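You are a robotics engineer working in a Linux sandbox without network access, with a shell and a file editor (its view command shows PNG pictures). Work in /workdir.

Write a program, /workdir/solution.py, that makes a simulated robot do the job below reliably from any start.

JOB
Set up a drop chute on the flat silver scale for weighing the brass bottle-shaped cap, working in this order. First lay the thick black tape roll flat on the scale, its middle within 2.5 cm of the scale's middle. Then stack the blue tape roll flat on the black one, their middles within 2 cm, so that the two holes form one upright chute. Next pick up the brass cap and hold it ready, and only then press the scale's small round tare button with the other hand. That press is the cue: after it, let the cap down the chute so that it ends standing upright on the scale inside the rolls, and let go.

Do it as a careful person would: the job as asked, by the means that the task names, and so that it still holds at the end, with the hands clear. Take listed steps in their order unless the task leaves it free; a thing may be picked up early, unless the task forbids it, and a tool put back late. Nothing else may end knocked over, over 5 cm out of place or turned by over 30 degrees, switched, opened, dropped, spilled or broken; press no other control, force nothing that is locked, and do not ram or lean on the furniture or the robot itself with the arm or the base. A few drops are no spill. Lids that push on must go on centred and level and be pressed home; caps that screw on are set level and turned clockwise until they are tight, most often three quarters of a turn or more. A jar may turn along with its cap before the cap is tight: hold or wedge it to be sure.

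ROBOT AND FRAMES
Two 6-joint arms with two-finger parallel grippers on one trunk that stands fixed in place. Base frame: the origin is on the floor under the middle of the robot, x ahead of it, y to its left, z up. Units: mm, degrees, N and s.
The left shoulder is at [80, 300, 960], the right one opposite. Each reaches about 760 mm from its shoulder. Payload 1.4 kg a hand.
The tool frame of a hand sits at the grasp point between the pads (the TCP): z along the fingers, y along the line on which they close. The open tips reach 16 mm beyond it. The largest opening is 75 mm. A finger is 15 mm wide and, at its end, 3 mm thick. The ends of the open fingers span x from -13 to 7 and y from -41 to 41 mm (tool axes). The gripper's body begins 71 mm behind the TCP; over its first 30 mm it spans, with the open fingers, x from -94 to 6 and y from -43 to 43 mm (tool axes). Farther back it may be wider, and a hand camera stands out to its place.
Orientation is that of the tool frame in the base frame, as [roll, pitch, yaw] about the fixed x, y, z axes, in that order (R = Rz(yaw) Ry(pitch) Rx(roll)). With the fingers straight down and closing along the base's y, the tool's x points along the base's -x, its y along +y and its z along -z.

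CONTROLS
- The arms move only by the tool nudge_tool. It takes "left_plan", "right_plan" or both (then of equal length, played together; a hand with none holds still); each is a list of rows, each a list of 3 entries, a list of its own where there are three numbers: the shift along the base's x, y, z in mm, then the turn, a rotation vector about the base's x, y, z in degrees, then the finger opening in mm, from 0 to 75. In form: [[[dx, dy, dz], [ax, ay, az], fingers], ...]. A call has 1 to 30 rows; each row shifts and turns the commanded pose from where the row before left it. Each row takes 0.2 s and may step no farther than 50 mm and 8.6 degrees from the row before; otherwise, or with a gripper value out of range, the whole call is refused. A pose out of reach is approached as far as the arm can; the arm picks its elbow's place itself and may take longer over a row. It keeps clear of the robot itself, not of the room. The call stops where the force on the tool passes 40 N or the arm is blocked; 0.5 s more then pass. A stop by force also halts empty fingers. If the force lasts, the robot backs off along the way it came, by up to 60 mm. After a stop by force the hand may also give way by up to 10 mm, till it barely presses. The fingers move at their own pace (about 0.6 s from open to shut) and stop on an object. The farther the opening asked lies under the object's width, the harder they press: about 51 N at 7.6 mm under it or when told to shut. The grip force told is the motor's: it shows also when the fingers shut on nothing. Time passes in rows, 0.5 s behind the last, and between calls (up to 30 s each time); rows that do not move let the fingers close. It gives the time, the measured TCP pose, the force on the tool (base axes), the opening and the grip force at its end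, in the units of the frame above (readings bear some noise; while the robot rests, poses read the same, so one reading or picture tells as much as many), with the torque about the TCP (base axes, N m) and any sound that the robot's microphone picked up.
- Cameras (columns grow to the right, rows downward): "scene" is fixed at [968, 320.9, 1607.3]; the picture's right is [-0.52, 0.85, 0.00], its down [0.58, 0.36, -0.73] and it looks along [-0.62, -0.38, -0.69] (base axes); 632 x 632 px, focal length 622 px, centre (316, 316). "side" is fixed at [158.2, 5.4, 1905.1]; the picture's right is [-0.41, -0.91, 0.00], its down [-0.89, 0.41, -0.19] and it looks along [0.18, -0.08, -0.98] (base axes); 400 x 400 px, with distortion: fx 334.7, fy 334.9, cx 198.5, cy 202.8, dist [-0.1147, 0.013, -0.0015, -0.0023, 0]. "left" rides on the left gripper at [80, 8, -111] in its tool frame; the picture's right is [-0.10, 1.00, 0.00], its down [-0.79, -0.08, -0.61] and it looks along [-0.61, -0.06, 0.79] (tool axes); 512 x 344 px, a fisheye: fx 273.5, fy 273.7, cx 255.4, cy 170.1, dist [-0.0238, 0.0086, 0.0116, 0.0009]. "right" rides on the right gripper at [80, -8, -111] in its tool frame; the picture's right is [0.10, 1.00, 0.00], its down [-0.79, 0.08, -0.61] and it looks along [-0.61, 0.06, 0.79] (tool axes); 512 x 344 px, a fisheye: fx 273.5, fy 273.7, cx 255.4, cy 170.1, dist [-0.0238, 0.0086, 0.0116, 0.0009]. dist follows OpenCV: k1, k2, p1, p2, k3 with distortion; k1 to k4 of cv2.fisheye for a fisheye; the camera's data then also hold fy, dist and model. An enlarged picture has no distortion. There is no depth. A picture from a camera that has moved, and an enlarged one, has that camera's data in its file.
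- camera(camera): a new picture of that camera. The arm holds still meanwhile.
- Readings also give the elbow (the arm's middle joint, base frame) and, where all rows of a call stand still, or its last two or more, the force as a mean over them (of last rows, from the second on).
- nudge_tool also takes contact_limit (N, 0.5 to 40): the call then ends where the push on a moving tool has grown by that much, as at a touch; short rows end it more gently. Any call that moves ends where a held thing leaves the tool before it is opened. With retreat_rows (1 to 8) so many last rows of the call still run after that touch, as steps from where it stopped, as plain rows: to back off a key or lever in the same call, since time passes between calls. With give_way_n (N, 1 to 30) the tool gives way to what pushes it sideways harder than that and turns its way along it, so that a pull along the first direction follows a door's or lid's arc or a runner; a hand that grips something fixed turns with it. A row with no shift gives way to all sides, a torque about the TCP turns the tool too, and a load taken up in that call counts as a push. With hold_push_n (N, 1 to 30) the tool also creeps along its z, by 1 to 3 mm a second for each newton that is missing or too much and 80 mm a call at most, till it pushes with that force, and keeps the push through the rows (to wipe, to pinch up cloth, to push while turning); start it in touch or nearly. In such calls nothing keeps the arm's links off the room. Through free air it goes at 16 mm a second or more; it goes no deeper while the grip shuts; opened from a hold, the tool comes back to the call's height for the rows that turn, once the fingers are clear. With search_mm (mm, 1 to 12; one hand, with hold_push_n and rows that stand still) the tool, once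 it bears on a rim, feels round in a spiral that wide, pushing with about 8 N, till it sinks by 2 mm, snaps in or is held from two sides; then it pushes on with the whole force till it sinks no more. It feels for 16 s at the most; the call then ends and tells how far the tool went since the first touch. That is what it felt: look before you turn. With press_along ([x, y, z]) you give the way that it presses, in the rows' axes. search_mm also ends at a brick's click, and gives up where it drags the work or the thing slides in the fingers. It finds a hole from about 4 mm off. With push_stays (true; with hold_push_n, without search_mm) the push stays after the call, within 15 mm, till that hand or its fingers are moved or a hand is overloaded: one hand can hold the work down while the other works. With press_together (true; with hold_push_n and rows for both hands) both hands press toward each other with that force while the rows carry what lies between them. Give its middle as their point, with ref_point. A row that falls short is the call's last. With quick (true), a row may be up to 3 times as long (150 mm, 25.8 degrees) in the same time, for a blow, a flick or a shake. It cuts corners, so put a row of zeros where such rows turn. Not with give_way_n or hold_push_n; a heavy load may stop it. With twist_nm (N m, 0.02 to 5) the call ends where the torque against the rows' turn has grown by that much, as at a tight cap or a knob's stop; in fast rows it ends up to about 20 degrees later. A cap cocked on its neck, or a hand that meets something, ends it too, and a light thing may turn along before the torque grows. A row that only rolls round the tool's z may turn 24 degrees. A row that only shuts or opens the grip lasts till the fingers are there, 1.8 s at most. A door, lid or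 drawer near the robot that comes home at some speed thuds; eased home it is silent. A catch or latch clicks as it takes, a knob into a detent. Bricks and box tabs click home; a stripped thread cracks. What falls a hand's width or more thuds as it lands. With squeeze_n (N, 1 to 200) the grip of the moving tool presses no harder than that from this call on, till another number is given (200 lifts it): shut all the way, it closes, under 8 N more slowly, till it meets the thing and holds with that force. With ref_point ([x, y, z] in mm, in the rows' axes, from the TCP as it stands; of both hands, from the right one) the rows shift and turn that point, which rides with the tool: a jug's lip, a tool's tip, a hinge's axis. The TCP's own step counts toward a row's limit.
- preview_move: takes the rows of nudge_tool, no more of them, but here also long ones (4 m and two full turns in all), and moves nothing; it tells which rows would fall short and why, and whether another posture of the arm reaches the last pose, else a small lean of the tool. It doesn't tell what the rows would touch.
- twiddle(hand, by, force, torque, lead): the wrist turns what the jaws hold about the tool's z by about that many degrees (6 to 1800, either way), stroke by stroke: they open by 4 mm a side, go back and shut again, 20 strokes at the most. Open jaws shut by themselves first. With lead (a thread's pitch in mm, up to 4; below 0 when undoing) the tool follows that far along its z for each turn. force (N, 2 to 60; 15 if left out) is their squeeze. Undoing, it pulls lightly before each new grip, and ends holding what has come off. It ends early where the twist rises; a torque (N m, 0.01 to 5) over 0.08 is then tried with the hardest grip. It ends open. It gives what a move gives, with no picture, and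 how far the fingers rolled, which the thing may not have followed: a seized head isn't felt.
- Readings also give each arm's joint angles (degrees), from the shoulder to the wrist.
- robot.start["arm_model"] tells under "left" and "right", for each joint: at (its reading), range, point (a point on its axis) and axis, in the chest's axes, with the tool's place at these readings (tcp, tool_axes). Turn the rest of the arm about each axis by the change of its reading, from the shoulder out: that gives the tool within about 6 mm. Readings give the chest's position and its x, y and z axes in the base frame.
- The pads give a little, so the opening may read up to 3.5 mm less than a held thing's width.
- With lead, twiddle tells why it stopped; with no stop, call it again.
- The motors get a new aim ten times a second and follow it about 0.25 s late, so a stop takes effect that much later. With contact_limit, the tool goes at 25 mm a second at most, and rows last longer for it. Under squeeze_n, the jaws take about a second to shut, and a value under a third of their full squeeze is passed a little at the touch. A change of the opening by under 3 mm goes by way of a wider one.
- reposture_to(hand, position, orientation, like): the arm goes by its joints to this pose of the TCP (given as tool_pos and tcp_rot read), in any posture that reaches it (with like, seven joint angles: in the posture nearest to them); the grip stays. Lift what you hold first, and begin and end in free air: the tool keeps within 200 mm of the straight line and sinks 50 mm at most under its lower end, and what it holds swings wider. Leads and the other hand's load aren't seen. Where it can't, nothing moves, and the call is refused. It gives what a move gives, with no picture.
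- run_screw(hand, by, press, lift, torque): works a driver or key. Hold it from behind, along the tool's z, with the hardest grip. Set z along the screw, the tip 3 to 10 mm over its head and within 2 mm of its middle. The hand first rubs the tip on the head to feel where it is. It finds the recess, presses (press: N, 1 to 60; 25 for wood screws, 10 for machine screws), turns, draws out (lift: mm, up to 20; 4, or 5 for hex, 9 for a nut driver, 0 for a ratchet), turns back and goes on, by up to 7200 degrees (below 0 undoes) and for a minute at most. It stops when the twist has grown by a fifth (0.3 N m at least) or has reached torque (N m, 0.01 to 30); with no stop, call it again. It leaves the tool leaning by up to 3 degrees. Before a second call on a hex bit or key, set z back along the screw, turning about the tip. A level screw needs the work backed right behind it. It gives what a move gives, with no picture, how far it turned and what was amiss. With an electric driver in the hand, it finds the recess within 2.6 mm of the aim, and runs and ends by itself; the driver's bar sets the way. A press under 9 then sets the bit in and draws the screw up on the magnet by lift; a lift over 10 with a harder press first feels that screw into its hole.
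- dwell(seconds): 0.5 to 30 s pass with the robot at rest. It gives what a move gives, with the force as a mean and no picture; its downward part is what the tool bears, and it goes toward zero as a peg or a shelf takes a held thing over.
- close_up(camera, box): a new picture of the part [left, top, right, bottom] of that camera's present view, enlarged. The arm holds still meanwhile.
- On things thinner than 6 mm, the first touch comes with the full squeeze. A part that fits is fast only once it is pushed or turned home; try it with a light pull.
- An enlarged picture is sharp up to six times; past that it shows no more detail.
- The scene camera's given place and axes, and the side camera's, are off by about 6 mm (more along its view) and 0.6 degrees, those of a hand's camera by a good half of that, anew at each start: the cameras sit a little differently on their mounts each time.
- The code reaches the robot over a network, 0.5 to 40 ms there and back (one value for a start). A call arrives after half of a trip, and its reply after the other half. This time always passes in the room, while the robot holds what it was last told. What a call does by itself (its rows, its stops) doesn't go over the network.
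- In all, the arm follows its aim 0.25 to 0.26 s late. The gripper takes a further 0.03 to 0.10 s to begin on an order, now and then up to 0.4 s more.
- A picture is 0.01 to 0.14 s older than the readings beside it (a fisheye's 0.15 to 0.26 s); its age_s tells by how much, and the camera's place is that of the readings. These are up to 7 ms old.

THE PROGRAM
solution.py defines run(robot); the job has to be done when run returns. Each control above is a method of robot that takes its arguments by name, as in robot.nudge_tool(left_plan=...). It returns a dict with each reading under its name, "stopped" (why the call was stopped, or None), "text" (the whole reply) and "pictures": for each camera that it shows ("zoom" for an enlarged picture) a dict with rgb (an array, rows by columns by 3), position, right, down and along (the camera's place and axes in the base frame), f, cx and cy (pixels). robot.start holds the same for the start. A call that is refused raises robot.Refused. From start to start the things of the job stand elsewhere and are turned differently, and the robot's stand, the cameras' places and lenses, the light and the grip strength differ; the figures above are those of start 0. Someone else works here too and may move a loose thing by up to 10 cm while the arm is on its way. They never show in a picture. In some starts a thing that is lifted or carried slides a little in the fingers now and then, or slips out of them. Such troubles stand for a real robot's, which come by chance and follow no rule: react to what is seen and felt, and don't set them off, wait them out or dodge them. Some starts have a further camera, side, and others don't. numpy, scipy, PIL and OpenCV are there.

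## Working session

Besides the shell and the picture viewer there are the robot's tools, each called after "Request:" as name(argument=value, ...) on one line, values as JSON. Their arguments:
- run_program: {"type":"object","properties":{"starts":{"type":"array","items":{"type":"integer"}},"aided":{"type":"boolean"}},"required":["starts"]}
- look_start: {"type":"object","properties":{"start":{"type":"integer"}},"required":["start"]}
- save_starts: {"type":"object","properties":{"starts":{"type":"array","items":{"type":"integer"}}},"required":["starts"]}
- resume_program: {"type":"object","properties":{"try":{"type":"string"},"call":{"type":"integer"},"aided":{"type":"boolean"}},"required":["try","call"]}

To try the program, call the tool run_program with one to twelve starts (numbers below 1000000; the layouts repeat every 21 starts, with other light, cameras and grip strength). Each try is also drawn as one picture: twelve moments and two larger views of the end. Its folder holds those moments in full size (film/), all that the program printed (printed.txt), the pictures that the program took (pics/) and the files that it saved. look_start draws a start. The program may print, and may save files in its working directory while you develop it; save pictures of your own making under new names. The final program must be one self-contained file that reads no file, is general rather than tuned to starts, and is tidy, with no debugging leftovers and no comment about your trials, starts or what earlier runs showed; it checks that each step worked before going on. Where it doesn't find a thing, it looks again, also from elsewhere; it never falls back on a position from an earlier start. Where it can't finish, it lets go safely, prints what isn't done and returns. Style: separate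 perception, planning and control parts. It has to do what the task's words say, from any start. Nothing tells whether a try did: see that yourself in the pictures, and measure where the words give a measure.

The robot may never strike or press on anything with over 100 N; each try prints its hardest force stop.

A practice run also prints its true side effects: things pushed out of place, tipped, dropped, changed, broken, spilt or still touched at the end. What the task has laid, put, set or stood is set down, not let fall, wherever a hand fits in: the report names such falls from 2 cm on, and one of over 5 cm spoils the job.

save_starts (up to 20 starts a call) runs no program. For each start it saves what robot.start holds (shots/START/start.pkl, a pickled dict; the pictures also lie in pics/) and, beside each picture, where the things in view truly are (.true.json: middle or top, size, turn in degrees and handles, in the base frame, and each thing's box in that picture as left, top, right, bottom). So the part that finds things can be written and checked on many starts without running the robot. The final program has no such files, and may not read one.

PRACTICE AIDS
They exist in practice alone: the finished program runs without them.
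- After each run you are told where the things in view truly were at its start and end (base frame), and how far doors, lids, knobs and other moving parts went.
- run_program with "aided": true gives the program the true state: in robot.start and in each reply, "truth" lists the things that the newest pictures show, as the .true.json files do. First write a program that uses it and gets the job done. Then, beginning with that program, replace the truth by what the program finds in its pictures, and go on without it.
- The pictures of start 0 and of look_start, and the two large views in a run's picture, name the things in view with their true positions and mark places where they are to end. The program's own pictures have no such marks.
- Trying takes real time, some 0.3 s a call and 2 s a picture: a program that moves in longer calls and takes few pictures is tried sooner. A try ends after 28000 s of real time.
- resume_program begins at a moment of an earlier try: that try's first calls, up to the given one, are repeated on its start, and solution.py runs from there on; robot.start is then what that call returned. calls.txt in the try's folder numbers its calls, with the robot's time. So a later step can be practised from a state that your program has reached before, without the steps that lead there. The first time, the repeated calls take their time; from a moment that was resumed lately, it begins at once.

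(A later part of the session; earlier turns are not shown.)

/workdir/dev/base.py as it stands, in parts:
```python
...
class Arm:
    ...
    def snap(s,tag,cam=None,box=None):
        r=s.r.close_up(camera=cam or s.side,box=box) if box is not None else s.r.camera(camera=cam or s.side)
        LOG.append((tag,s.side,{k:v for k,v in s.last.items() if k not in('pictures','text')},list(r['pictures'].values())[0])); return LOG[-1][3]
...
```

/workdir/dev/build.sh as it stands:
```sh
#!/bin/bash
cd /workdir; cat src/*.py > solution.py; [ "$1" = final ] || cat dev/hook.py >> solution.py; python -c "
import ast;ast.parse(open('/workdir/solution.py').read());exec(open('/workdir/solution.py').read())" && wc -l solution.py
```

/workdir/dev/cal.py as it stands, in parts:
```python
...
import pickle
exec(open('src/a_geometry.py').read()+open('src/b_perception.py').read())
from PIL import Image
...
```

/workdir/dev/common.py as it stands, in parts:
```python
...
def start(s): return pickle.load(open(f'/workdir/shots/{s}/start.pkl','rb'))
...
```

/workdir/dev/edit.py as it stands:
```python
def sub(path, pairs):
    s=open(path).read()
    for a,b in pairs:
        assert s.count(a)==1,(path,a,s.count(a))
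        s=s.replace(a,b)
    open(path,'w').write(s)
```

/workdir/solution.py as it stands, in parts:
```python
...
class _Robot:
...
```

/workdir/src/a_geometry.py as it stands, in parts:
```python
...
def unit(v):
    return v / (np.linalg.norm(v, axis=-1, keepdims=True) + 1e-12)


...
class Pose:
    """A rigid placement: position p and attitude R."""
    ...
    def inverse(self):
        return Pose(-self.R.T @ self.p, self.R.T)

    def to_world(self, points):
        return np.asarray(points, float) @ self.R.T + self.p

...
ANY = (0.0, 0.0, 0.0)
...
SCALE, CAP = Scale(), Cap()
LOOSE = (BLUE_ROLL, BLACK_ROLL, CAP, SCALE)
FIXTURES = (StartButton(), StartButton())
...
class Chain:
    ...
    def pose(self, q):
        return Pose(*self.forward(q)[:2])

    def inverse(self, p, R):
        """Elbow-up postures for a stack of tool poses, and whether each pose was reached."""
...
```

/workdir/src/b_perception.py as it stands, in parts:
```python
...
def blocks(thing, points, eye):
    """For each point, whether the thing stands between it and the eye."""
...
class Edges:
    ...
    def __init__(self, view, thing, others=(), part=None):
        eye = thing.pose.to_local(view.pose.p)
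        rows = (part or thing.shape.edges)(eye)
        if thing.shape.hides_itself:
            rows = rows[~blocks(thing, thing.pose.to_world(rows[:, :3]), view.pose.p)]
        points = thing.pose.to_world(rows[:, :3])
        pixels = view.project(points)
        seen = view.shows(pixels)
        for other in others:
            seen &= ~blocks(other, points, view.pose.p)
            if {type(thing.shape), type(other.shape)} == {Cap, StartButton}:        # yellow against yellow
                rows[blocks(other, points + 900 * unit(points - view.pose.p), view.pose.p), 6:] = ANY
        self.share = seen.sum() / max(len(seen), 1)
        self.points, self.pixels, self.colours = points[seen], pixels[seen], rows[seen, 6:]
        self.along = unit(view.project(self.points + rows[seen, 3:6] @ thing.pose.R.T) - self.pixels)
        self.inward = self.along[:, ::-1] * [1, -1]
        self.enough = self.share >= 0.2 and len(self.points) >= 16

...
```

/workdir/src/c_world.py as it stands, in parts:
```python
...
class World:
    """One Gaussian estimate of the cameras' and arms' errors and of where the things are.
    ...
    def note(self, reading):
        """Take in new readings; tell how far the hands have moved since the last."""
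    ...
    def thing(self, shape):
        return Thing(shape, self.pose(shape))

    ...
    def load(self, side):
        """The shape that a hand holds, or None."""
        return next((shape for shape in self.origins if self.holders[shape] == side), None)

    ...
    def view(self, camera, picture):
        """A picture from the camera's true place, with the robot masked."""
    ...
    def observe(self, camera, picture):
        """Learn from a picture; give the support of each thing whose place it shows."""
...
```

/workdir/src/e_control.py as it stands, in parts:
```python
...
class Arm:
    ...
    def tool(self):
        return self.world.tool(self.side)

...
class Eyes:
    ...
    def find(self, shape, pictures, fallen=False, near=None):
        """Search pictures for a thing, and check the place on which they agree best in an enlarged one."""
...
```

```bash
cd /workdir; for s in 44 46 48; do echo "== $s"; awk '/set_down .* blue roll/{p=1} p' runs/019_start$s/log.txt | cut -c1-170; done
```

```text
== 44
154 == set_down left blue roll
154 -- place left [0.2 -40.9 0.0] 0.1s
155 t228 l 21 cmd [-62.1 -102.7 53.4] lag [3.6 0.2 -1.9] F [7 -5 1] w 0.0 14.0  
156 LOOK scene   b0:0.90 b1:0.81 bra:0.93>[-4 3 4] sca:0.87 blu:1.00 
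158 LOOK left   bra:0.62>[-1 2 -4] blu:0.97 corr [-2.0 0.9 -2.4 0.3 0.2 -0.0]
159 t232 l 8 cmd [0.7 -4.8 -3.9] lag [-1.0 -0.0 -1.6] F [2 -2 -1] w 0.0 14.0  
160 t235 l 11 cmd [0.8 0.2 -40.9] lag [-0.6 0.0 1.3] F [5 -4 1] w 0.0 14.0  
161 t237 l 8 cmd [0.3 0.1 -21.1] lag [-1.7 0.3 -0.1] F [6 -3 -1] w 0.0 14.0  
162 t239 l 6 cmd [1.6 -0.2 -10.6] lag [-0.9 -0.5 3.9] F [4 -4 -0] w 0.0 14.0  
163 t240 l 5 cmd [0.9 0.5 -7.2] lag [-0.9 0.4 2.2] F [1 -2 -1] w 0.0 14.0  
164 t242 l 4 cmd [0.9 -0.4 -3.5] lag [-0.5 0.8 3.3] F [-1 1 -2] w 0.0 14.0  
165 t243 l 4 cmd [0.5 -0.8 -3.3] lag [-0.3 0.7 3.3] F [-4 3 -3] w 0.0 14.0  
166 t244 l 4 cmd [0.3 -0.7 -3.3] lag [-0.2 0.4 1.2] F [-3 2 -2] w 0.0 14.0  
168 LOOK left   bla:0.94 bra:- sca:0.82 blu:0.92 corr [-0.6 -1.3 -1.3 0.1 -0.1 -0.1]
169 t247 l 5 cmd [0.9 0.7 -6.5] lag [0.3 -2.0 3.8] F [0 -1 0] w 0.0 14.0  
170 t249 l 5 cmd [-0.3 1.9 -4.3] lag [0.5 -0.9 -1.8] F [1 -2 0] w 0.0 14.0  
171 t250 l 6 cmd [-0.6 0.9 -4.3] lag [0.8 -1.5 3.9] F [3 -2 1] w 0.0 14.0  
172 t252 l 4 cmd [-2.4 2.1 -9.0] lag [2.4 -2.6 8.7] F [2 -2 2] w 0.0 14.0  
173 t253 l 3 cmd [0.0 0.0 0.0] lag [0.3 0.1 0.1] F [2 -2 2] w 40.0 40.0  
174 t255 l 9 cmd [-0.0 0.0 50.0] lag [1.3 -0.4 -3.6] F [-2 1 -3] w 40.0 40.0  
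175 LOOK scene   b0:0.93 b1:0.82 bra:0.74>[3 -3 -0] sca:0.86 blu:0.98 
177 LOOK left   bra:0.76 blu:0.82 corr [-0.2 -0.8 -0.2 0.1 0.1 0.0]
178 t262 l 24 cmd [-230.5 460.9 37.9] lag [3.9 2.0 6.4] F [2 0 2] w 40.0 40.0  
178 == clear_hands
179 t264 r 3 cmd [0.0 0.0 0.0] lag [-0.2 0.2 0.2] F [2 -0 1] w 40.0 40.0  
179 == survey
180 LOOK scene   b0:0.90 b1:0.84 bra:0.80 sca:0.82 blu:0.98 
== 46
181 == set_down left blue roll
181 -- place left [0.1 -36.5 0.0] 0.1s
182 t258 l 24 cmd [-62.3 -103.3 60.7] lag [2.9 -2.5 -5.5] F [6 -4 1] w 0.0 13.8  
183 LOOK scene   b0:0.83 bra:0.86>[-6 -1 5] sca:1.00 blu:0.99 
185 LOOK left   b0:0.88 bra:0.79>[-1 1 -3] blu:1.00 corr [-2.5 -0.0 -1.0 0.3 0.2 0.0]
186 t263 l 13 cmd [3.0 1.2 -42.7] lag [-2.3 0.2 -1.3] F [6 -5 0] w 0.0 13.8  
187 t265 l 8 cmd [1.9 -0.3 -20.6] lag [-1.4 0.7 -0.2] F [6 -5 -0] w 0.0 13.8  
188 t266 l 6 cmd [1.3 -0.8 -10.2] lag [-0.5 0.4 1.8] F [4 -3 0] w 0.0 13.8  
189 t268 l 5 cmd [0.5 -0.4 -6.0] lag [-0.1 0.5 4.3] F [3 -2 -1] w 0.0 13.8  
190 t270 l 5 cmd [0.0 -0.5 -4.3] lag [0.3 0.6 4.2] F [2 -2 -0] w 0.0 13.8  
191 t271 l 5 cmd [-0.3 -0.6 -4.2] lag [-0.6 1.1 2.6] F [-4 3 -4] w 0.0 13.8  
193 LOOK left   bra:- sca:0.95 blu:1.00 corr [0.9 -1.2 -1.3 0.1 -0.2 -0.0]
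194 t274 l 5 cmd [0.1 -0.3 -7.3] lag [1.0 -0.7 3.9] F [-0 0 -1] w 0.0 13.8  
195 t275 l 5 cmd [-1.0 0.7 -5.2] lag [0.6 -0.9 -1.2] F [2 -2 0] w 0.0 13.8  
196 t277 l 6 cmd [-0.6 0.9 -4.8] lag [3.1 -2.2 4.6] F [2 -2 1] w 0.0 13.8  
197 t278 l 4 cmd [-2.6 1.9 -8.3] lag [2.8 -1.7 7.9] F [3 -4 2] w 0.0 13.8  
198 t280 l 3 cmd [0.0 0.0 0.0] lag [-0.1 0.0 -0.1] F [0 0 0] w 40.0 39.8  
199 t282 l 10 cmd [-0.1 0.1 50.0] lag [-0.3 0.5 4.9] F [-5 3 -2] w 40.0 39.8  
200 LOOK scene   b0:0.83 bra:0.78 sca:0.99 blu:0.98 
202 LOOK left   b0:0.95 blu:1.00 corr [0.1 -0.4 0.5 -0.1 -0.1 -0.1]
203 t289 l 22 cmd [-240.5 408.9 25.3] lag [2.6 0.2 -4.0] F [3 0 1] w 40.0 39.8  
203 == clear_hands
204 t290 r 3 cmd [0.0 0.0 0.0] lag [-0.2 -0.3 0.1] F [1 0 0] w 40.0 40.0  
204 == survey
205 LOOK scene   b0:0.83 bra:0.80 sca:0.99 blu:0.98 
== 48
136 == set_down left blue roll
136 -- place left [0.1 -17.7 0.0] 0.1s
137 t208 l 18 cmd [-58.9 -103.8 53.2] lag [-0.1 2.1 0.6] F [4 -1 1] w 0.0 13.8  
138 LOOK scene   b0:0.84 blu:1.00 bla:0.66 bra:0.68 sca:0.99 
140 LOOK left   b0:0.91 b1:0.95 blu:0.99 bra:0.78>[2 4 -3] corr [-0.2 0.7 -0.7 0.3 -0.0 0.0]
141 t212 l 7 cmd [-2.9 -4.2 -4.7] lag [-0.4 -0.5 -0.5] F [3 -1 2] w 0.0 13.8  
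142 t215 l 10 cmd [0.5 0.4 -41.3] lag [-0.7 -0.2 -0.0] F [3 -2 0] w 0.0 13.8  
143 t217 l 8 cmd [0.7 0.2 -20.6] lag [-0.4 0.1 0.5] F [3 -1 -0] w 0.0 13.8  
144 t218 l 6 cmd [0.5 -0.1 -10.5] lag [0.0 0.2 -0.5] F [3 -1 -0] w 0.0 13.8  
145 t220 l 5 cmd [-0.0 -0.2 -4.0] lag [-0.5 0.4 1.8] F [2 -1 -1] w 0.0 13.8  
147 LOOK left   b0:0.94 b1:0.97 blu:0.93 bra:- sca:0.81 corr [0.1 0.6 -0.4 -0.0 -0.0 -0.0]
148 t223 l 5 cmd [0.4 -1.0 -7.2] lag [-0.8 0.7 2.2] F [2 -0 -0] w 0.0 13.8  
149 t224 l 4 cmd [0.8 -0.7 -3.4] lag [-0.2 0.4 1.9] F [1 1 0] w 0.0 13.8  
150 t226 l 6 cmd [0.2 -0.4 -7.9] lag [1.5 -0.7 3.6] F [-2 1 -0] w 0.0 13.8  
151 t227 l 3 cmd [-3.2 1.0 -5.0] lag [3.1 -1.1 4.8] F [-1 -0 2] w 0.0 13.8  
152 t228 l 3 cmd [0.0 0.0 0.0] lag [0.4 -0.2 0.3] F [-0 0 2] w 40.0 39.8  
153 t230 l 9 cmd [-0.3 0.1 50.0] lag [2.6 -1.4 -1.8] F [-2 1 -2] w 40.0 39.8  
154 LOOK scene   b0:0.81 blu:0.99 bla:0.65 bra:0.82 sca:1.00 
156 LOOK left   b0:0.94 b1:0.98 blu:0.98 bra:0.65 corr [-0.0 -0.1 0.5 -0.1 -0.1 0.0]
157 t235 l 14 cmd [-133.3 179.2 34.1] lag [1.1 -0.5 -1.0] F [1 -1 -1] w 40.0 39.8  
157 == survey
158 LOOK scene   b0:0.86 blu:0.99 bla:0.68 bra:0.84 sca:1.00 
```

```bash
cd /workdir; cat dev/mont.py; ls runs/019_start44/o1[2-7]*; awk '$1>=120 && $1<=154' runs/019_start44/log.txt | grep -E 'LOOK|==' | cut -c1-150; python dev/mont.py dev/v.png 2 800 runs/019_start44/o158_left.jpg runs/019_start44/o168_left.jpg runs/019_start44/o177_left.jpg runs/019_start44/o129_left.jpg
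```

```text
import sys
from PIL import Image, ImageDraw
out=sys.argv[1]; cols=int(sys.argv[2]); w=int(sys.argv[3]); fs=sys.argv[4:]
ims=[Image.open(f).convert('RGB') for f in fs]
ims=[i.resize((w,int(i.height*w/i.width)),Image.LANCZOS) for i in ims]
rows=[ims[i:i+cols] for i in range(0,len(ims),cols)]
H=sum(max(i.height for i in r) for r in rows)
m=Image.new('RGB',(w*cols,H)); y=0;k=0
for r in rows:
    for j,i in enumerate(r):
        ImageDraw.Draw(i).text((4,4),'/'.join(fs[k].split('/')[-3:]),fill=(255,255,0)); k+=1
        m.paste(i,(j*w,y))
    y+=max(i.height for i in r)
m.save(out)
runs/019_start44/o121_left.jpg
runs/019_start44/o126_left.jpg
runs/019_start44/o130_scene.jpg
runs/019_start44/o132_left.jpg
runs/019_start44/o137_scene.jpg
runs/019_start44/o139_right.jpg
runs/019_start44/o144_right.jpg
runs/019_start44/o148_right.jpg
runs/019_start44/o156_scene.jpg
runs/019_start44/o158_left.jpg
runs/019_start44/o168_left.jpg
runs/019_start44/o175_scene.jpg
runs/019_start44/o177_left.jpg
121 LOOK left   b0:0.93 b1:0.95 bra:0.98 corr [-0.2 -0.3 0.3 -0.1 0.1 0.0]
126 LOOK left   b0:0.88 b1:0.84 bra:0.92 corr [-0.0 -0.1 -0.3 -0.0 0.1 0.0]
130 LOOK scene   b0:0.90 b1:0.82 bra:0.95 sca:0.82 blu:1.00 
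132 LOOK left   b0:0.97 b1:0.88 bra:0.87 corr [0.2 0.2 -0.6 0.1 0.0 0.0]
132 == press_tare left right
133 == hold_ready left right
137 LOOK scene   b0:0.93 b1:0.83 bra:0.94 sca:0.86 blu:1.00 
139 LOOK right   b0:0.94 b1:0.91 bla:0.95 bra:- sca:0.88 blu:0.77 corr [0.0 -0.7 0.1 -0.0 -0.1 -0.2]
144 LOOK right   b0:0.97 b1:0.93 bla:0.98 bra:- sca:0.85 blu:1.00 corr [-0.1 -0.1 0.2 0.0 -0.0 -0.0]
148 LOOK right   b0:0.97 b1:0.96 bla:0.97 bra:- sca:0.88 blu:1.00 corr [-0.3 0.7 0.1 -0.0 -0.0 0.2]
154 == set_down left blue rollTraceback (most recent call last):
  File "/workdir/dev/mont.py", line 4, in <module>
    ims=[Image.open(f).convert('RGB') for f in fs]
         ~~~~~~~~~~^^^
    fp = builtins.open(filename, "rb")
FileNotFoundError: [Errno 2] No such file or directory: 'runs/019_start44/o129_left.jpg'
```

```bash
cd /workdir; python dev/mont.py dev/v.png 2 800 runs/019_start44/o132_left.jpg runs/019_start44/o158_left.jpg runs/019_start44/o168_left.jpg runs/019_start44/o177_left.jpg; python - <<'E'
from PIL import Image
a=Image.open('/workdir/runs/019_start44/o156_scene.jpg'); print(a.size)
E
```

```text
(1264, 1264)
```

View /workdir/dev/v.png

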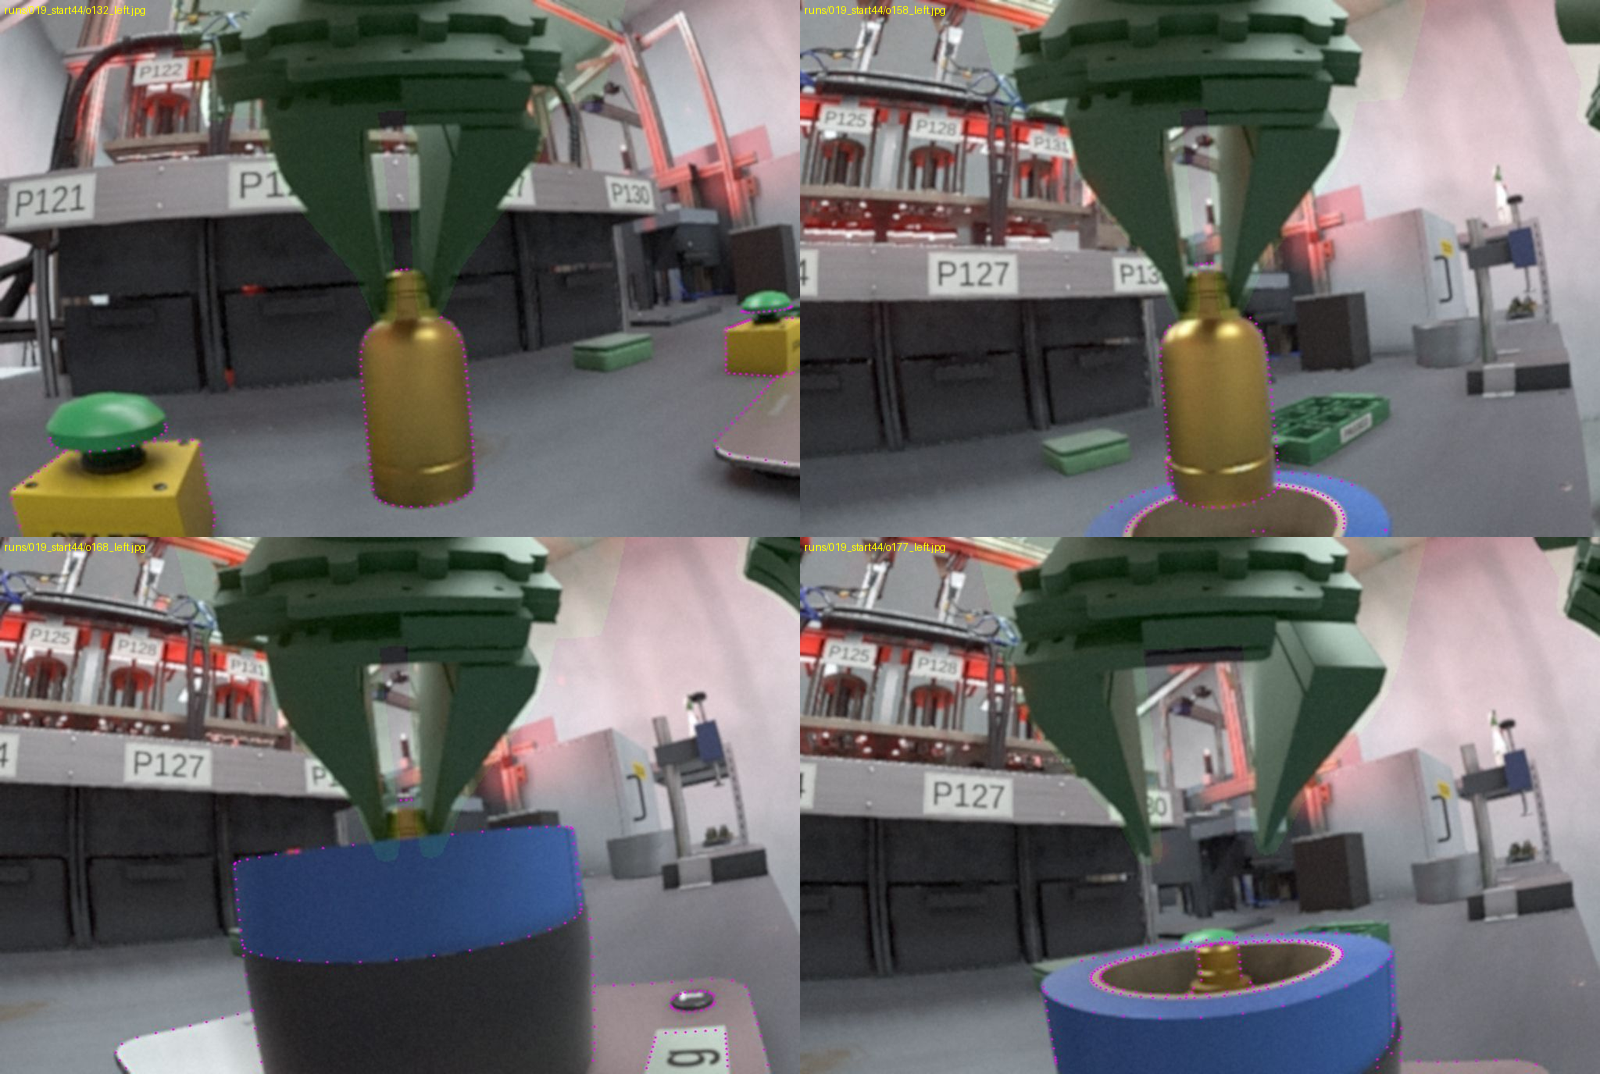

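```bash
cd /workdir; python - <<'E'
import pickle,glob,numpy as np
np.set_printoptions(precision=1,suppress=True)
for s in (44,46,48,49,42,47,52):
    S=pickle.load(open(f'runs/019_start{s}/snap.pkl','rb')); o=[]
    for a,b in zip(S,S[1:]):
        if a[1]=='scene' and b[1] in('left','right') and b[0]-a[0]<=4 and 'brass cap' in [k for k,v in a[2][3].items() if v==b[1]]:
            o.append(f"{a[0]} {np.array(b[4][b[1]+'_tool_pos'])-a[4][b[1]+'_tool_pos']}")
    print(s,o)
E
python - <<'E'
from PIL import Image
import numpy as np
a=Image.open('/workdir/runs/019_start44/o156_scene.jpg'); b=Image.open('/workdir/runs/019_start46/o183_scene.jpg')
m=Image.new('RGB',(1500,750))
m.paste(a.crop((500,250,1000,750)).resize((750,750),Image.LANCZOS),(0,0)); m.paste(b.crop((500,250,1000,750)).resize((750,750),Image.LANCZOS),(750,0)); m.save('/workdir/dev/v.png')
E
```

```text
44 ['130 [ 0.  -0.1  0. ]', '156 [-0.1  0.   0. ]']
46 ['158 [0. 0. 0.]', '183 [0. 0. 0.]']
48 ['113 [0.1 0.  0.1]', '138 [-0.1  0.   0. ]']
49 ['171 [0. 0. 0.]', '195 [ 0.  -0.1  0.1]']
42 ['128 [0.1 0.  0. ]', '152 [-0.1  0.   0. ]']
47 ['116 [0.1 0.  0. ]', '142 [-0.1  0.   0. ]']
52 ['130 [0.  0.  0.2]', '155 [-0.1  0.   0.1]']
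```

View /workdir/dev/v.png

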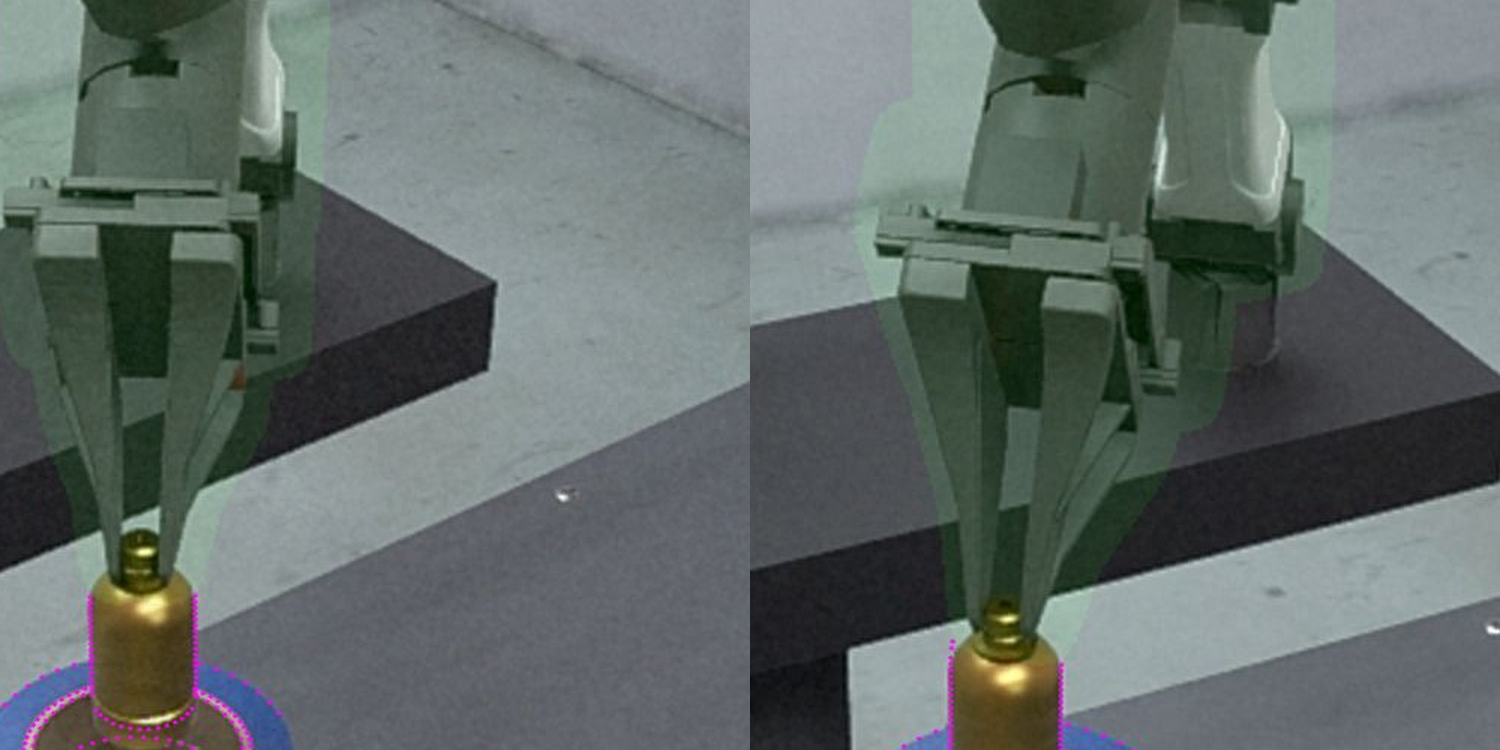

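```bash
cd /workdir; ls runs/019_start44/pics | sed -n '60,72p'; ls runs/019_start44/pics | wc -l; cat runs/019_start44/pics/156_scene.json 2>/dev/null | head -c 600; cat dev/dbg.py | head -30
```

```text
076_zoom.png
077_scene.json
077_scene.png
078_side.json
078_side.png
080_right.json
080_right.png
081_zoom.json
081_zoom.png
086_scene.json
086_scene.png
088_scene.json
088_scene.png
130
exec(open('dev/det.py').read().split("def job")[0])
for s in map(int,sys.argv[1:]):
    d=start(s); W=World(d); R=Fake(d); E=Eyes(R,W); T=true_things(truth(s)); cap=T['brass master cap']
    views={c:W.view(c,d['pictures'][c]) for c in E.fixed}; others=[t for t in T.values() if t is not cap]
    for n,t in T.items():
        if t is not cap: W.put(n,t,spread(1,1,1,1))
    for c,v in views.items():
        for t in search(v,next(E.stances(CAP,False)),others):
            r=W.rested(t,v.pose.p); z=W.view(c,E.close_up(c,v,r.middle,CAP.size+30)); a=track(z,r,spread(5,3,2,3),others)
            print(s,c,t.middle-cap.middle,r.middle-cap.middle,[round(agreement([x],r,others),2) for x in views.values()],a and (round(a.support,2),round(a.share,2)), round(z.pixels_per_mm(r.middle),1))
```

```bash
cd /workdir; ls runs/019_start44/pics | tail -24 | tr '\n' ' '; cat runs/019_start44/pics/088_scene.json | head -c 700; echo; cat runs/019_start44/pics/080_right.json | head -c 700; echo; sed -n '154,160p' runs/019_start44/calls.txt; python -c "
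import pickle
S=pickle.load(open('/workdir/runs/019_start44/snap.pkl','rb')); print([(s[0],s[1]) for s in S][-12:]); print(S[-1][4].keys())"
```

```text
152_scene.json 152_scene.png 154_left.json 154_left.png 160_scene.json 160_scene.png 162_right.json 162_right.png 167_right.json 167_right.png 172_right.json 172_right.png 181_scene.json 181_scene.png 183_left.json 183_left.png 194_left.json 194_left.png 202_scene.json 202_scene.png 204_left.json 204_left.png 207_scene.json 207_scene.png {"position": [1019.6, -453.5, 1509.7], "right": [0.6072, 0.7946, 0.0], "down": [0.4665, -0.3565, -0.8095], "along": [-0.6432, 0.4915, -0.5871], "f": 738.6, "cx": 316.0, "cy": 316.0, "age_s": 0.122}
{"position": [377.5, -340.4, 1012.6], "right": [-0.0133, 0.9978, -0.0645], "down": [0.2692, 0.0656, 0.9608], "along": [0.963, -0.0046, -0.2695], "f": 273.5, "cx": 255.4, "cy": 170.1, "fy": 273.7, "dist": [-0.0238, 0.0086, 0.0116, 0.0009], "model": "fisheye", "age_s": 0.199}
154 223.5 s nudge_tool
155 228.4 s nudge_tool
156 228.4 s camera
157 229.7 s dwell
158 229.7 s camera
159 232.2 s nudge_tool
160 234.9 s nudge_tool
[(130, 'scene'), (132, 'left'), (137, 'scene'), (139, 'right'), (144, 'right'), (148, 'right'), (156, 'scene'), (158, 'left'), (168, 'left'), (175, 'scene'), (177, 'left'), (180, 'scene')]
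dict_keys(['stopped', 't', 'left_tool_pos', 'left_tcp_rot', 'left_wrist_force', 'left_mean force', 'left_ft_torque', 'left_width', 'left_gripper_force', 'left_joint angles', 'left_elbow', 'right_tool_pos', 'right_tcp_rot', 'right_wrist_force', 'right_mean force', 'right_ft_torque', 'right_width', 'right_gripper_force', 'right_joint angles', 'right_elbow', "right joints allow a turn about the tool's z of", 'chest position', 'chest axes'])
```

```bash
cd /workdir; cat > dev/replay.py <<'E'
exec(open('dev/common.py').read())
SH={s.name:s for s in LOOSE}; SH.update(b0=FIXTURES[0],b1=FIXTURES[1])
def pics(d):
    calls=[int(l.split()[0]) for l in open(d+'/calls.txt') if l.split()[-1] in('camera','close_up')]
    fs=[f for f in sorted(glob.glob(d+'/pics/*.png')) if not os.path.basename(f).startswith('000_')]
    assert len(calls)==len(fs),(len(calls),len(fs))
    return dict(zip(calls,fs))
def pic(f):
    p=json.load(open(f[:-3]+'json')); p['rgb']=np.array(Image.open(f).convert('RGB')); return p
def restore(w,snap):
    n,cam,(m,c,b,h),o,rd,tr=snap
    w.mean,w.covariance=m.copy(),c.copy(); w.blocks={SH.get(k,k):v for k,v in b.items()}; w.holders={SH[k]:v for k,v in h.items()}
    w.origins={SH[k]:Pose(*v) for k,v in o.items()}; w.reading=rd
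def load(d):
    return World(start(int(d.split('start')[1])%21)),pickle.load(open(d+'/snap.pkl','rb')),pics(d)
E
cat > dev/z.py <<'E'
exec(open('dev/replay.py').read())
for s in range(42,54):
    d=f'runs/019_start{s}'; w,S,P=load(d)
    k=[i for i,x in enumerate(S) if x[1]=='scene' and x[2][3].get('brass cap') and 'brass cap' in x[3]][-1]
    restore(w,S[k]); side=w.holders[CAP]; inh=lambda:w.tool(side).inverse().to_world(w.pose(CAP).p)
    a=inh(); r=w.observe('scene',pic(P[S[k][0]])); b=inh(); w.note(S[k+1][4]); r2=w.observe(side,pic(P[S[k+1][0]])); c=inh()
    print(s,'scene',round(r.get(CAP,-1),2),b-a,'hand',round(r2.get(CAP,-1),2),c-a)
E
python dev/z.py; python - <<'E'
exec(open('dev/edit.py').read())
sub('src/b_perception.py',[('''            if {type(thing.shape), type(other.shape)} == {Cap, StartButton}:        # yellow against yellow
                rows[blocks(other, points + 900 * unit(points - view.pose.p), view.pose.p), 6:] = ANY
''','''            pair, beyond = {type(thing.shape), type(other.shape)}, points + 900 * unit(points - view.pose.p)
            if pair == {Cap, StartButton}:                      # brass against yellow
                rows[blocks(other, beyond, view.pose.p), 6:] = ANY
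            elif pair == {Cap, Roll} and thing.shape is CAP:    # the cap's foot against tan card
                seen &= ~(blocks(other, beyond, view.pose.p) & (rows[:, 2] < 1))
''')])
E
echo; python dev/z.py
```

```text
42 scene 0.55 [-0.1  0.5  0.6] hand 0.84 [0.7 0.6 0.7]
43 scene 0.91 [ 0.4 -0.6 -0.1] hand 0.86 [-0.   0.3 -0.3]
44 scene 0.93 [-1.2 -0.1 -3.9] hand 0.73 [ 0.6  0.7 -2.3]
45 scene 0.0 [-0. -0. -0.] hand 0.79 [0.3 1.3 0.5]
46 scene 0.83 [-1.6 -2.5 -3.9] hand 0.81 [ 0.  -1.4 -2.8]
47 scene 0.83 [ 1.1  0.8 -0.1] hand 0.94 [ 1.2 -0.2  0.6]
48 scene 0.69 [-1.  -1.1 -1. ] hand 0.78 [0.1 0.6 1. ]
49 scene 0.73 [-0.1  0.5 -0.3] hand 0.9 [-0.1 -0.7  0.2]
50 scene 0.52 [ 0.  -0.1  0.5] hand 0.8 [ 0.4 -0.1  1.3]
51 scene 0.87 [ 0.1  0.1 -0.4] hand 0.87 [-0.2 -0.1 -0.3]
52 scene 0.93 [ 0.   0.  -0.2] hand 0.91 [-0.  -0.5  0.5]
53 scene 0.0 [-0.  0.  0.] hand 0.84 [0.4 0.6 1.4]

42 scene 0.0 [-0. -0. -0.] hand 0.86 [0.6 0.4 0.6]
43 scene 0.93 [ 0.4 -0.6 -0.2] hand 0.89 [-0.3  0.3 -0.6]
44 scene 0.87 [ 0.2  0.3 -0.1] hand 0.8 [-0.3  1.   0.7]
45 scene 0.0 [-0. -0. -0.] hand 0.81 [0.  1.3 0.7]
46 scene 0.78 [-0.2 -1.5  0.5] hand 0.88 [-0.1 -0.6  0.5]
47 scene 0.9 [ 0.6  0.3 -0.7] hand 0.95 [ 1.2 -0.3  0.5]
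48 scene 0.66 [-0.2 -0.1  0.3] hand 0.89 [0.5 1.2 2.5]
49 scene 0.71 [-0.   0.3  0.1] hand 0.98 [-0.5 -0.9  0.7]
50 scene 0.51 [-0.  -0.2  0.1] hand 0.84 [ 0.3 -0.1  1.3]
51 scene 0.95 [ 0.2 -0.1 -0. ] hand 0.93 [-0.2 -0.1 -0.1]
52 scene 0.91 [ 0.1 -0.  -0.2] hand 0.91 [-0.  -0.5  0.6]
53 scene 0.0 [-0.  0.  0.] hand 0.84 [-0.1  0.6  1.3]
```

```bash
cd /workdir; for s in $(seq 42 53); do echo -n "$s: "; ls runs/019_start$s/pics/000_*.png | xargs -n1 basename | tr '\n' ' '; grep -E -- '-- find' runs/019_start$s/log.txt | awk '{print $4,$6,$7}' | tr '\n' ';'; echo; done; cat dev/det.py
```

```text
42: 000_left.png 000_right.png 000_scene.png 000_side.png start True 11.5s;start True 14.7s;blue True 5.4s;black True 6.5s;brass True 3.8s;scale 22.3s ;black True 15.4s;
43: 000_left.png 000_right.png 000_scene.png 000_side.png start True 11.5s;start True 13.6s;blue True 5.2s;black True 5.4s;brass True 2.3s;scale 21.2s ;black True 12.7s;
44: 000_left.png 000_right.png 000_scene.png 000_side.png start True 4.5s;start True 5.8s;blue True 2.3s;black True 3.5s;brass True 2.9s;scale 12.6s ;blue True 10.7s;
45: 000_left.png 000_right.png 000_scene.png 000_side.png start True 7.2s;start True 13.7s;blue True 3.9s;black True 3.7s;brass True 3.0s;scale 18.1s ;black True 21.8s;
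46: 000_left.png 000_right.png 000_scene.png 000_side.png start True 6.7s;start True 13.3s;blue True 3.9s;black True 3.2s;brass True 3.0s;scale 16.6s ;blue True 12.3s;
47: 000_left.png 000_right.png 000_scene.png 000_side.png start True 7.1s;start True 21.5s;blue True 3.6s;black True 4.1s;brass True 2.9s;scale 18.6s ;
48: 000_left.png 000_right.png 000_scene.png 000_side.png start True 7.6s;start True 19.8s;blue True 4.9s;black True 4.5s;brass True 4.4s;scale 20.6s ;
49: 000_left.png 000_right.png 000_scene.png 000_side.png start True 9.6s;start True 8.9s;blue True 4.5s;black True 5.4s;brass True 2.9s;scale 20.7s ;
50: 000_left.png 000_right.png 000_scene.png 000_side.png start True 15.4s;start True 15.1s;blue True 5.6s;black True 3.5s;brass True 6.7s;scale 23.2s ;blue True 19.7s;
51: 000_left.png 000_right.png 000_scene.png 000_side.png start True 13.3s;start True 29.1s;blue True 6.3s;black True 9.0s;brass True 3.5s;scale 20.6s ;
52: 000_left.png 000_right.png 000_scene.png 000_side.png start True 7.7s;start True 7.4s;blue True 3.0s;black True 3.3s;brass True 3.1s;scale 15.6s ;black True 19.1s;
53: 000_left.png 000_right.png 000_scene.png 000_side.png start True 5.4s;start True 5.2s;blue True 4.0s;black True 3.7s;brass True 2.5s;scale 14.9s ;
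exec(open('dev/common.py').read())
from multiprocessing import Pool
class Fake:
    def __init__(s,d): s.start=d; s.n=0
    def close_up(s,camera,box):
        s.n+=1
        p=dict(s.start['pictures'][camera]); v=View(p); l,t,r,b=box; N=632; z=N/(r-l)
        q={k:p[k] for k in('position','right','down','along')}; q.update(f=p['f']*z,cx=(p['cx']-l)*z,cy=(p['cy']-t)*z)
        u,w=np.meshgrid(np.arange(N),np.arange(N)); rays=np.stack([(u+.5-q['cx'])/q['f'],(w+.5-q['cy'])/q['f'],np.ones((N,N))],-1)
        px=v.project(v.pose.to_world(rays*500)).astype(np.float32)
        q['rgb']=cv2.remap(np.asarray(p['rgb']),px,None,cv2.INTER_CUBIC)
        return {**s.start,'pictures':{'zoom':q}}
def job(s):
    d=start(s); W=World(d); R=Fake(d); E=Eyes(R,W); T=true_things(truth(s)); o=f'{s:2d} {"S" if "side" in E.fixed else " "}'
    for n,sh in [('b1',START_BUTTON),('b2',START_BUTTON),('blue',BLUE_ROLL),('black',BLACK_ROLL),('cap',CAP),('scale',SCALE)]:
        t0=time.time(); ok=E.find(n,sh,{c:d['pictures'][c] for c in E.fixed})
        if ok:
            c=[t for t in T.values() if t.shape is sh]; e=min(np.linalg.norm(t.middle-W.thing(n).middle) for t in c)
            a=abs(turn_between(c[0].pose.R,W.pose(n).R)[2]) if sh is SCALE else 0
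            o+=f' {n}:{e:.0f}'+('!!!' if e>30 or a>8 or W.pose(n).lean>2 else '')
        else: o+=f' {n}:MISSED'
        o+=f'({time.time()-t0:.0f}s)'
    return o+f' zooms {R.n}'
if __name__=='__main__':
  with Pool(2) as p:
    for o in p.imap(job,[int(a) for a in sys.argv[1:]] or range(40)): print(o,flush=True)
```

Request:
save_starts(starts=[1000,1001,1002,1003,1004,1005,1006,1007,1008,1009,1010,1011,1012,1013,1014,1015,1016,1017,1018,1019])

```text
shots/1000: start.pkl, pics/000_scene.true.json, pics/000_right.true.json, pics/000_left.true.json, pics/000_side.true.json
shots/1001: start.pkl, pics/000_scene.true.json, pics/000_right.true.json, pics/000_left.true.json, pics/000_side.true.json
shots/1002: start.pkl, pics/000_scene.true.json, pics/000_right.true.json, pics/000_left.true.json, pics/000_side.true.json
shots/1003: start.pkl, pics/000_scene.true.json, pics/000_right.true.json, pics/000_left.true.json, pics/000_side.true.json
shots/1004: start.pkl, pics/000_scene.true.json, pics/000_right.true.json, pics/000_left.true.json, pics/000_side.true.json
shots/1005: start.pkl, pics/000_scene.true.json, pics/000_right.true.json, pics/000_left.true.json, pics/000_side.true.json
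shots/1006: start.pkl, pics/000_scene.true.json, pics/000_right.true.json, pics/000_left.true.json, pics/000_side.true.json
shots/1007: start.pkl, pics/000_scene.true.json, pics/000_right.true.json, pics/000_left.true.json, pics/000_side.true.json
shots/1008: start.pkl, pics/000_scene.true.json, pics/000_right.true.json, pics/000_left.true.json, pics/000_side.true.json
shots/1009: start.pkl, pics/000_scene.true.json, pics/000_right.true.json, pics/000_left.true.json, pics/000_side.true.json
shots/1010: start.pkl, pics/000_scene.true.json, pics/000_right.true.json, pics/000_left.true.json, pics/000_side.true.json
shots/1011: start.pkl, pics/000_scene.true.json, pics/000_right.true.json, pics/000_left.true.json, pics/000_side.true.json
shots/1012: start.pkl, pics/000_scene.true.json, pics/000_right.true.json, pics/000_left.true.json, pics/000_side.true.json
shots/1013: start.pkl, pics/000_scene.true.json, pics/000_right.true.json, pics/000_left.true.json, pics/000_side.true.json
shots/1014: start.pkl, pics/000_scene.true.json, pics/000_right.true.json, pics/000_left.true.json, pics/000_side.true.json
shots/1015: start.pkl, pics/000_scene.true.json, pics/000_right.true.json, pics/000_left.true.json, pics/000_side.true.json
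shots/1016: start.pkl, pics/000_scene.true.json, pics/000_right.true.json, pics/000_left.true.json, pics/000_side.true.json
shots/1017: start.pkl, pics/000_scene.true.json, pics/000_right.true.json, pics/000_left.true.json, pics/000_side.true.json
shots/1018: start.pkl, pics/000_scene.true.json, pics/000_right.true.json, pics/000_left.true.json, pics/000_side.true.json
shots/1019: start.pkl, pics/000_scene.true.json, pics/000_right.true.json, pics/000_left.true.json, pics/000_side.true.json
```

```bash
cd /workdir; python - <<'E'
exec(open('dev/edit.py').read())
sub('dev/det.py',[("[('b1',START_BUTTON),('b2',START_BUTTON),","[('b1',FIXTURES[0]),('b2',FIXTURES[1]),"),("E.find(n,sh,","E.find(sh,"),("if t.shape is sh]; e=min(np.linalg.norm(t.middle-W.thing(n).middle) for t in c)","if t.shape.name==sh.name]; e=min([np.linalg.norm(t.middle-W.thing(sh).middle) for t in c]+[999])"),("W.pose(n).R","W.pose(sh).R"),("W.pose(n).lean","W.pose(sh).lean"),
("d=start(s); W=World(d);","d=start(s)\n    if os.environ.get('NOSIDE'): del d['pictures']['side']\n    W=World(d);")])
E
time python dev/det.py $(seq 1000 1019); time NOSIDE=1 python dev/det.py $(seq 1000 1019)
```

```text
1000 S b1:516!!!(4s) b2:2(4s) blue:5(2s) black:4(2s) cap:4(1s) scale:5(11s) zooms 6
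1001 S b1:7(3s) b2:7(7s) blue:8(1s) black:8(1s) cap:8(1s) scale:9(7s) zooms 6
1002 S b1:12(3s) b2:9(3s) blue:8(1s) black:7(1s) cap:8(1s) scale:6(6s) zooms 6
1003 S b1:501!!!(4s) b2:11(4s) blue:12(2s) black:13(2s) cap:11(1s) scale:13(9s) zooms 6
1004 S b1:6(3s) b2:512!!!(3s) blue:8(1s) black:8(1s) cap:8(1s) scale:9(7s) zooms 6
1005 S b1:5(4s) b2:13(4s) blue:2(2s) black:10(2s) cap:MISSED(3s) scale:4(8s) zooms 7
1006 S b1:513!!!(4s) b2:19(4s) blue:12(2s) black:17(2s) cap:16(1s) scale:14(9s) zooms 6
1007 S b1:6(4s) b2:509!!!(4s) blue:2(2s) black:3(2s) cap:6(1s) scale:3(9s) zooms 6
1008 S b1:11(3s) b2:14(3s) blue:13(1s) black:10(1s) cap:10(1s) scale:9(7s) zooms 6
1009 S b1:13(3s) b2:520!!!(3s) blue:10(1s) black:12(1s) cap:12(1s) scale:12(7s) zooms 6
1010 S b1:3(3s) b2:6(3s) blue:4(2s) black:6(2s) cap:6(2s) scale:4(8s) zooms 7
1011 S b1:10(4s) b2:516!!!(4s) blue:8(2s) black:6(2s) cap:6(2s) scale:7(10s) zooms 6
1012 S b1:10(3s) b2:11(3s) blue:11(1s) black:10(1s) cap:9(1s) scale:9(6s) zooms 6
1013 S b1:515!!!(2s) b2:5(6s) blue:5(1s) black:3(1s) cap:3(1s) scale:5(5s) zooms 6
1014 S b1:13(3s) b2:513!!!(7s) blue:7(1s) black:6(1s) cap:6(1s) scale:6(7s) zooms 6
1015 S b1:12(3s) b2:15(3s) blue:11(1s) black:10(1s) cap:8(1s) scale:9(7s) zooms 6
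1016 S b1:17(3s) b2:24(3s) blue:15(2s) black:22(2s) cap:20(1s) scale:18(9s) zooms 6
1017 S b1:516!!!(3s) b2:5(7s) blue:8(1s) black:7(1s) cap:10(1s) scale:7(6s) zooms 6
1018 S b1:6(3s) b2:9(7s) blue:5(1s) black:4(1s) cap:2(1s) scale:4(6s) zooms 6
1019 S b1:14(3s) b2:5(6s) blue:13(1s) black:10(1s) cap:10(1s) scale:11(7s) zooms 6
1000   b1:516!!!(4s) b2:2(4s) blue:5(2s) black:4(2s) cap:4(1s) scale:5(11s) zooms 6
1001   b1:7(3s) b2:MISSED(2s) blue:8(1s) black:8(1s) cap:8(1s) scale:9(6s) zooms 5
1002   b1:12(3s) b2:9(3s) blue:8(1s) black:7(1s) cap:8(1s) scale:6(6s) zooms 6
1003   b1:501!!!(4s) b2:11(4s) blue:12(2s) black:13(2s) cap:11(1s) scale:13(9s) zooms 6
1004   b1:6(3s) b2:512!!!(3s) blue:8(1s) black:8(1s) cap:8(1s) scale:9(7s) zooms 6
1005   b1:5(4s) b2:13(3s) blue:2(1s) black:10(2s) cap:MISSED(1s) scale:4(8s) zooms 6
1006   b1:513!!!(4s) b2:19(4s) blue:12(2s) black:17(2s) cap:16(1s) scale:14(9s) zooms 6
1007   b1:6(4s) b2:509!!!(4s) blue:2(2s) black:3(2s) cap:MISSED(1s) scale:3(10s) zooms 7
1008   b1:11(3s) b2:14(3s) blue:13(1s) black:10(1s) cap:10(1s) scale:9(8s) zooms 6
1009   b1:13(3s) b2:520!!!(3s) blue:10(1s) black:12(1s) cap:12(1s) scale:12(7s) zooms 6
1010   b1:3(3s) b2:6(4s) blue:4(2s) black:6(2s) cap:MISSED(1s) scale:4(9s) zooms 6
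1011   b1:10(4s) b2:516!!!(4s) blue:8(2s) black:6(2s) cap:6(2s) scale:7(11s) zooms 6
1012   b1:20(3s) b2:19(3s) blue:19(1s) black:18(1s) cap:16(1s) scale:16(7s) zooms 6
1013   b1:515!!!(2s) b2:MISSED(2s) blue:5(1s) black:3(1s) cap:3(1s) scale:6(5s) zooms 5
1014   b1:13(3s) b2:MISSED(3s) blue:7(1s) black:6(2s) cap:MISSED(1s) scale:4(8s) zooms 5
1015   b1:12(3s) b2:15(3s) blue:12(1s) black:10(1s) cap:9(1s) scale:9(8s) zooms 6
1016   b1:38!!!(4s) b2:18(4s) blue:16(2s) black:24(2s) cap:22(1s) scale:19(10s) zooms 6
1017   b1:516!!!(3s) b2:MISSED(3s) blue:8(1s) black:7(1s) cap:MISSED(1s) scale:7(7s) zooms 5
1018   b1:6(3s) b2:MISSED(3s) blue:5(1s) black:4(1s) cap:2(1s) scale:4(6s) zooms 5
1019   b1:14(3s) b2:MISSED(3s) blue:13(1s) black:10(1s) cap:10(1s) scale:12(7s) zooms 5
real	3m15.910s
user	6m18.867s
sys	0m2.829s

real	3m5.931s
user	6m1.735s
sys	0m2.589s
```

```bash
cd /workdir; dev/build.sh && cat >> solution.py <<'E'
_init = _Robot.__init__
def _noside(s, r):
    _init(s, r); s.start = {**r.start, 'pictures': {k: v for k, v in r.start['pictures'].items() if k != 'side'}}
_Robot.__init__ = _noside
E
python -m py_compile solution.py && echo ok
```

```text
1938 solution.py
ok
```

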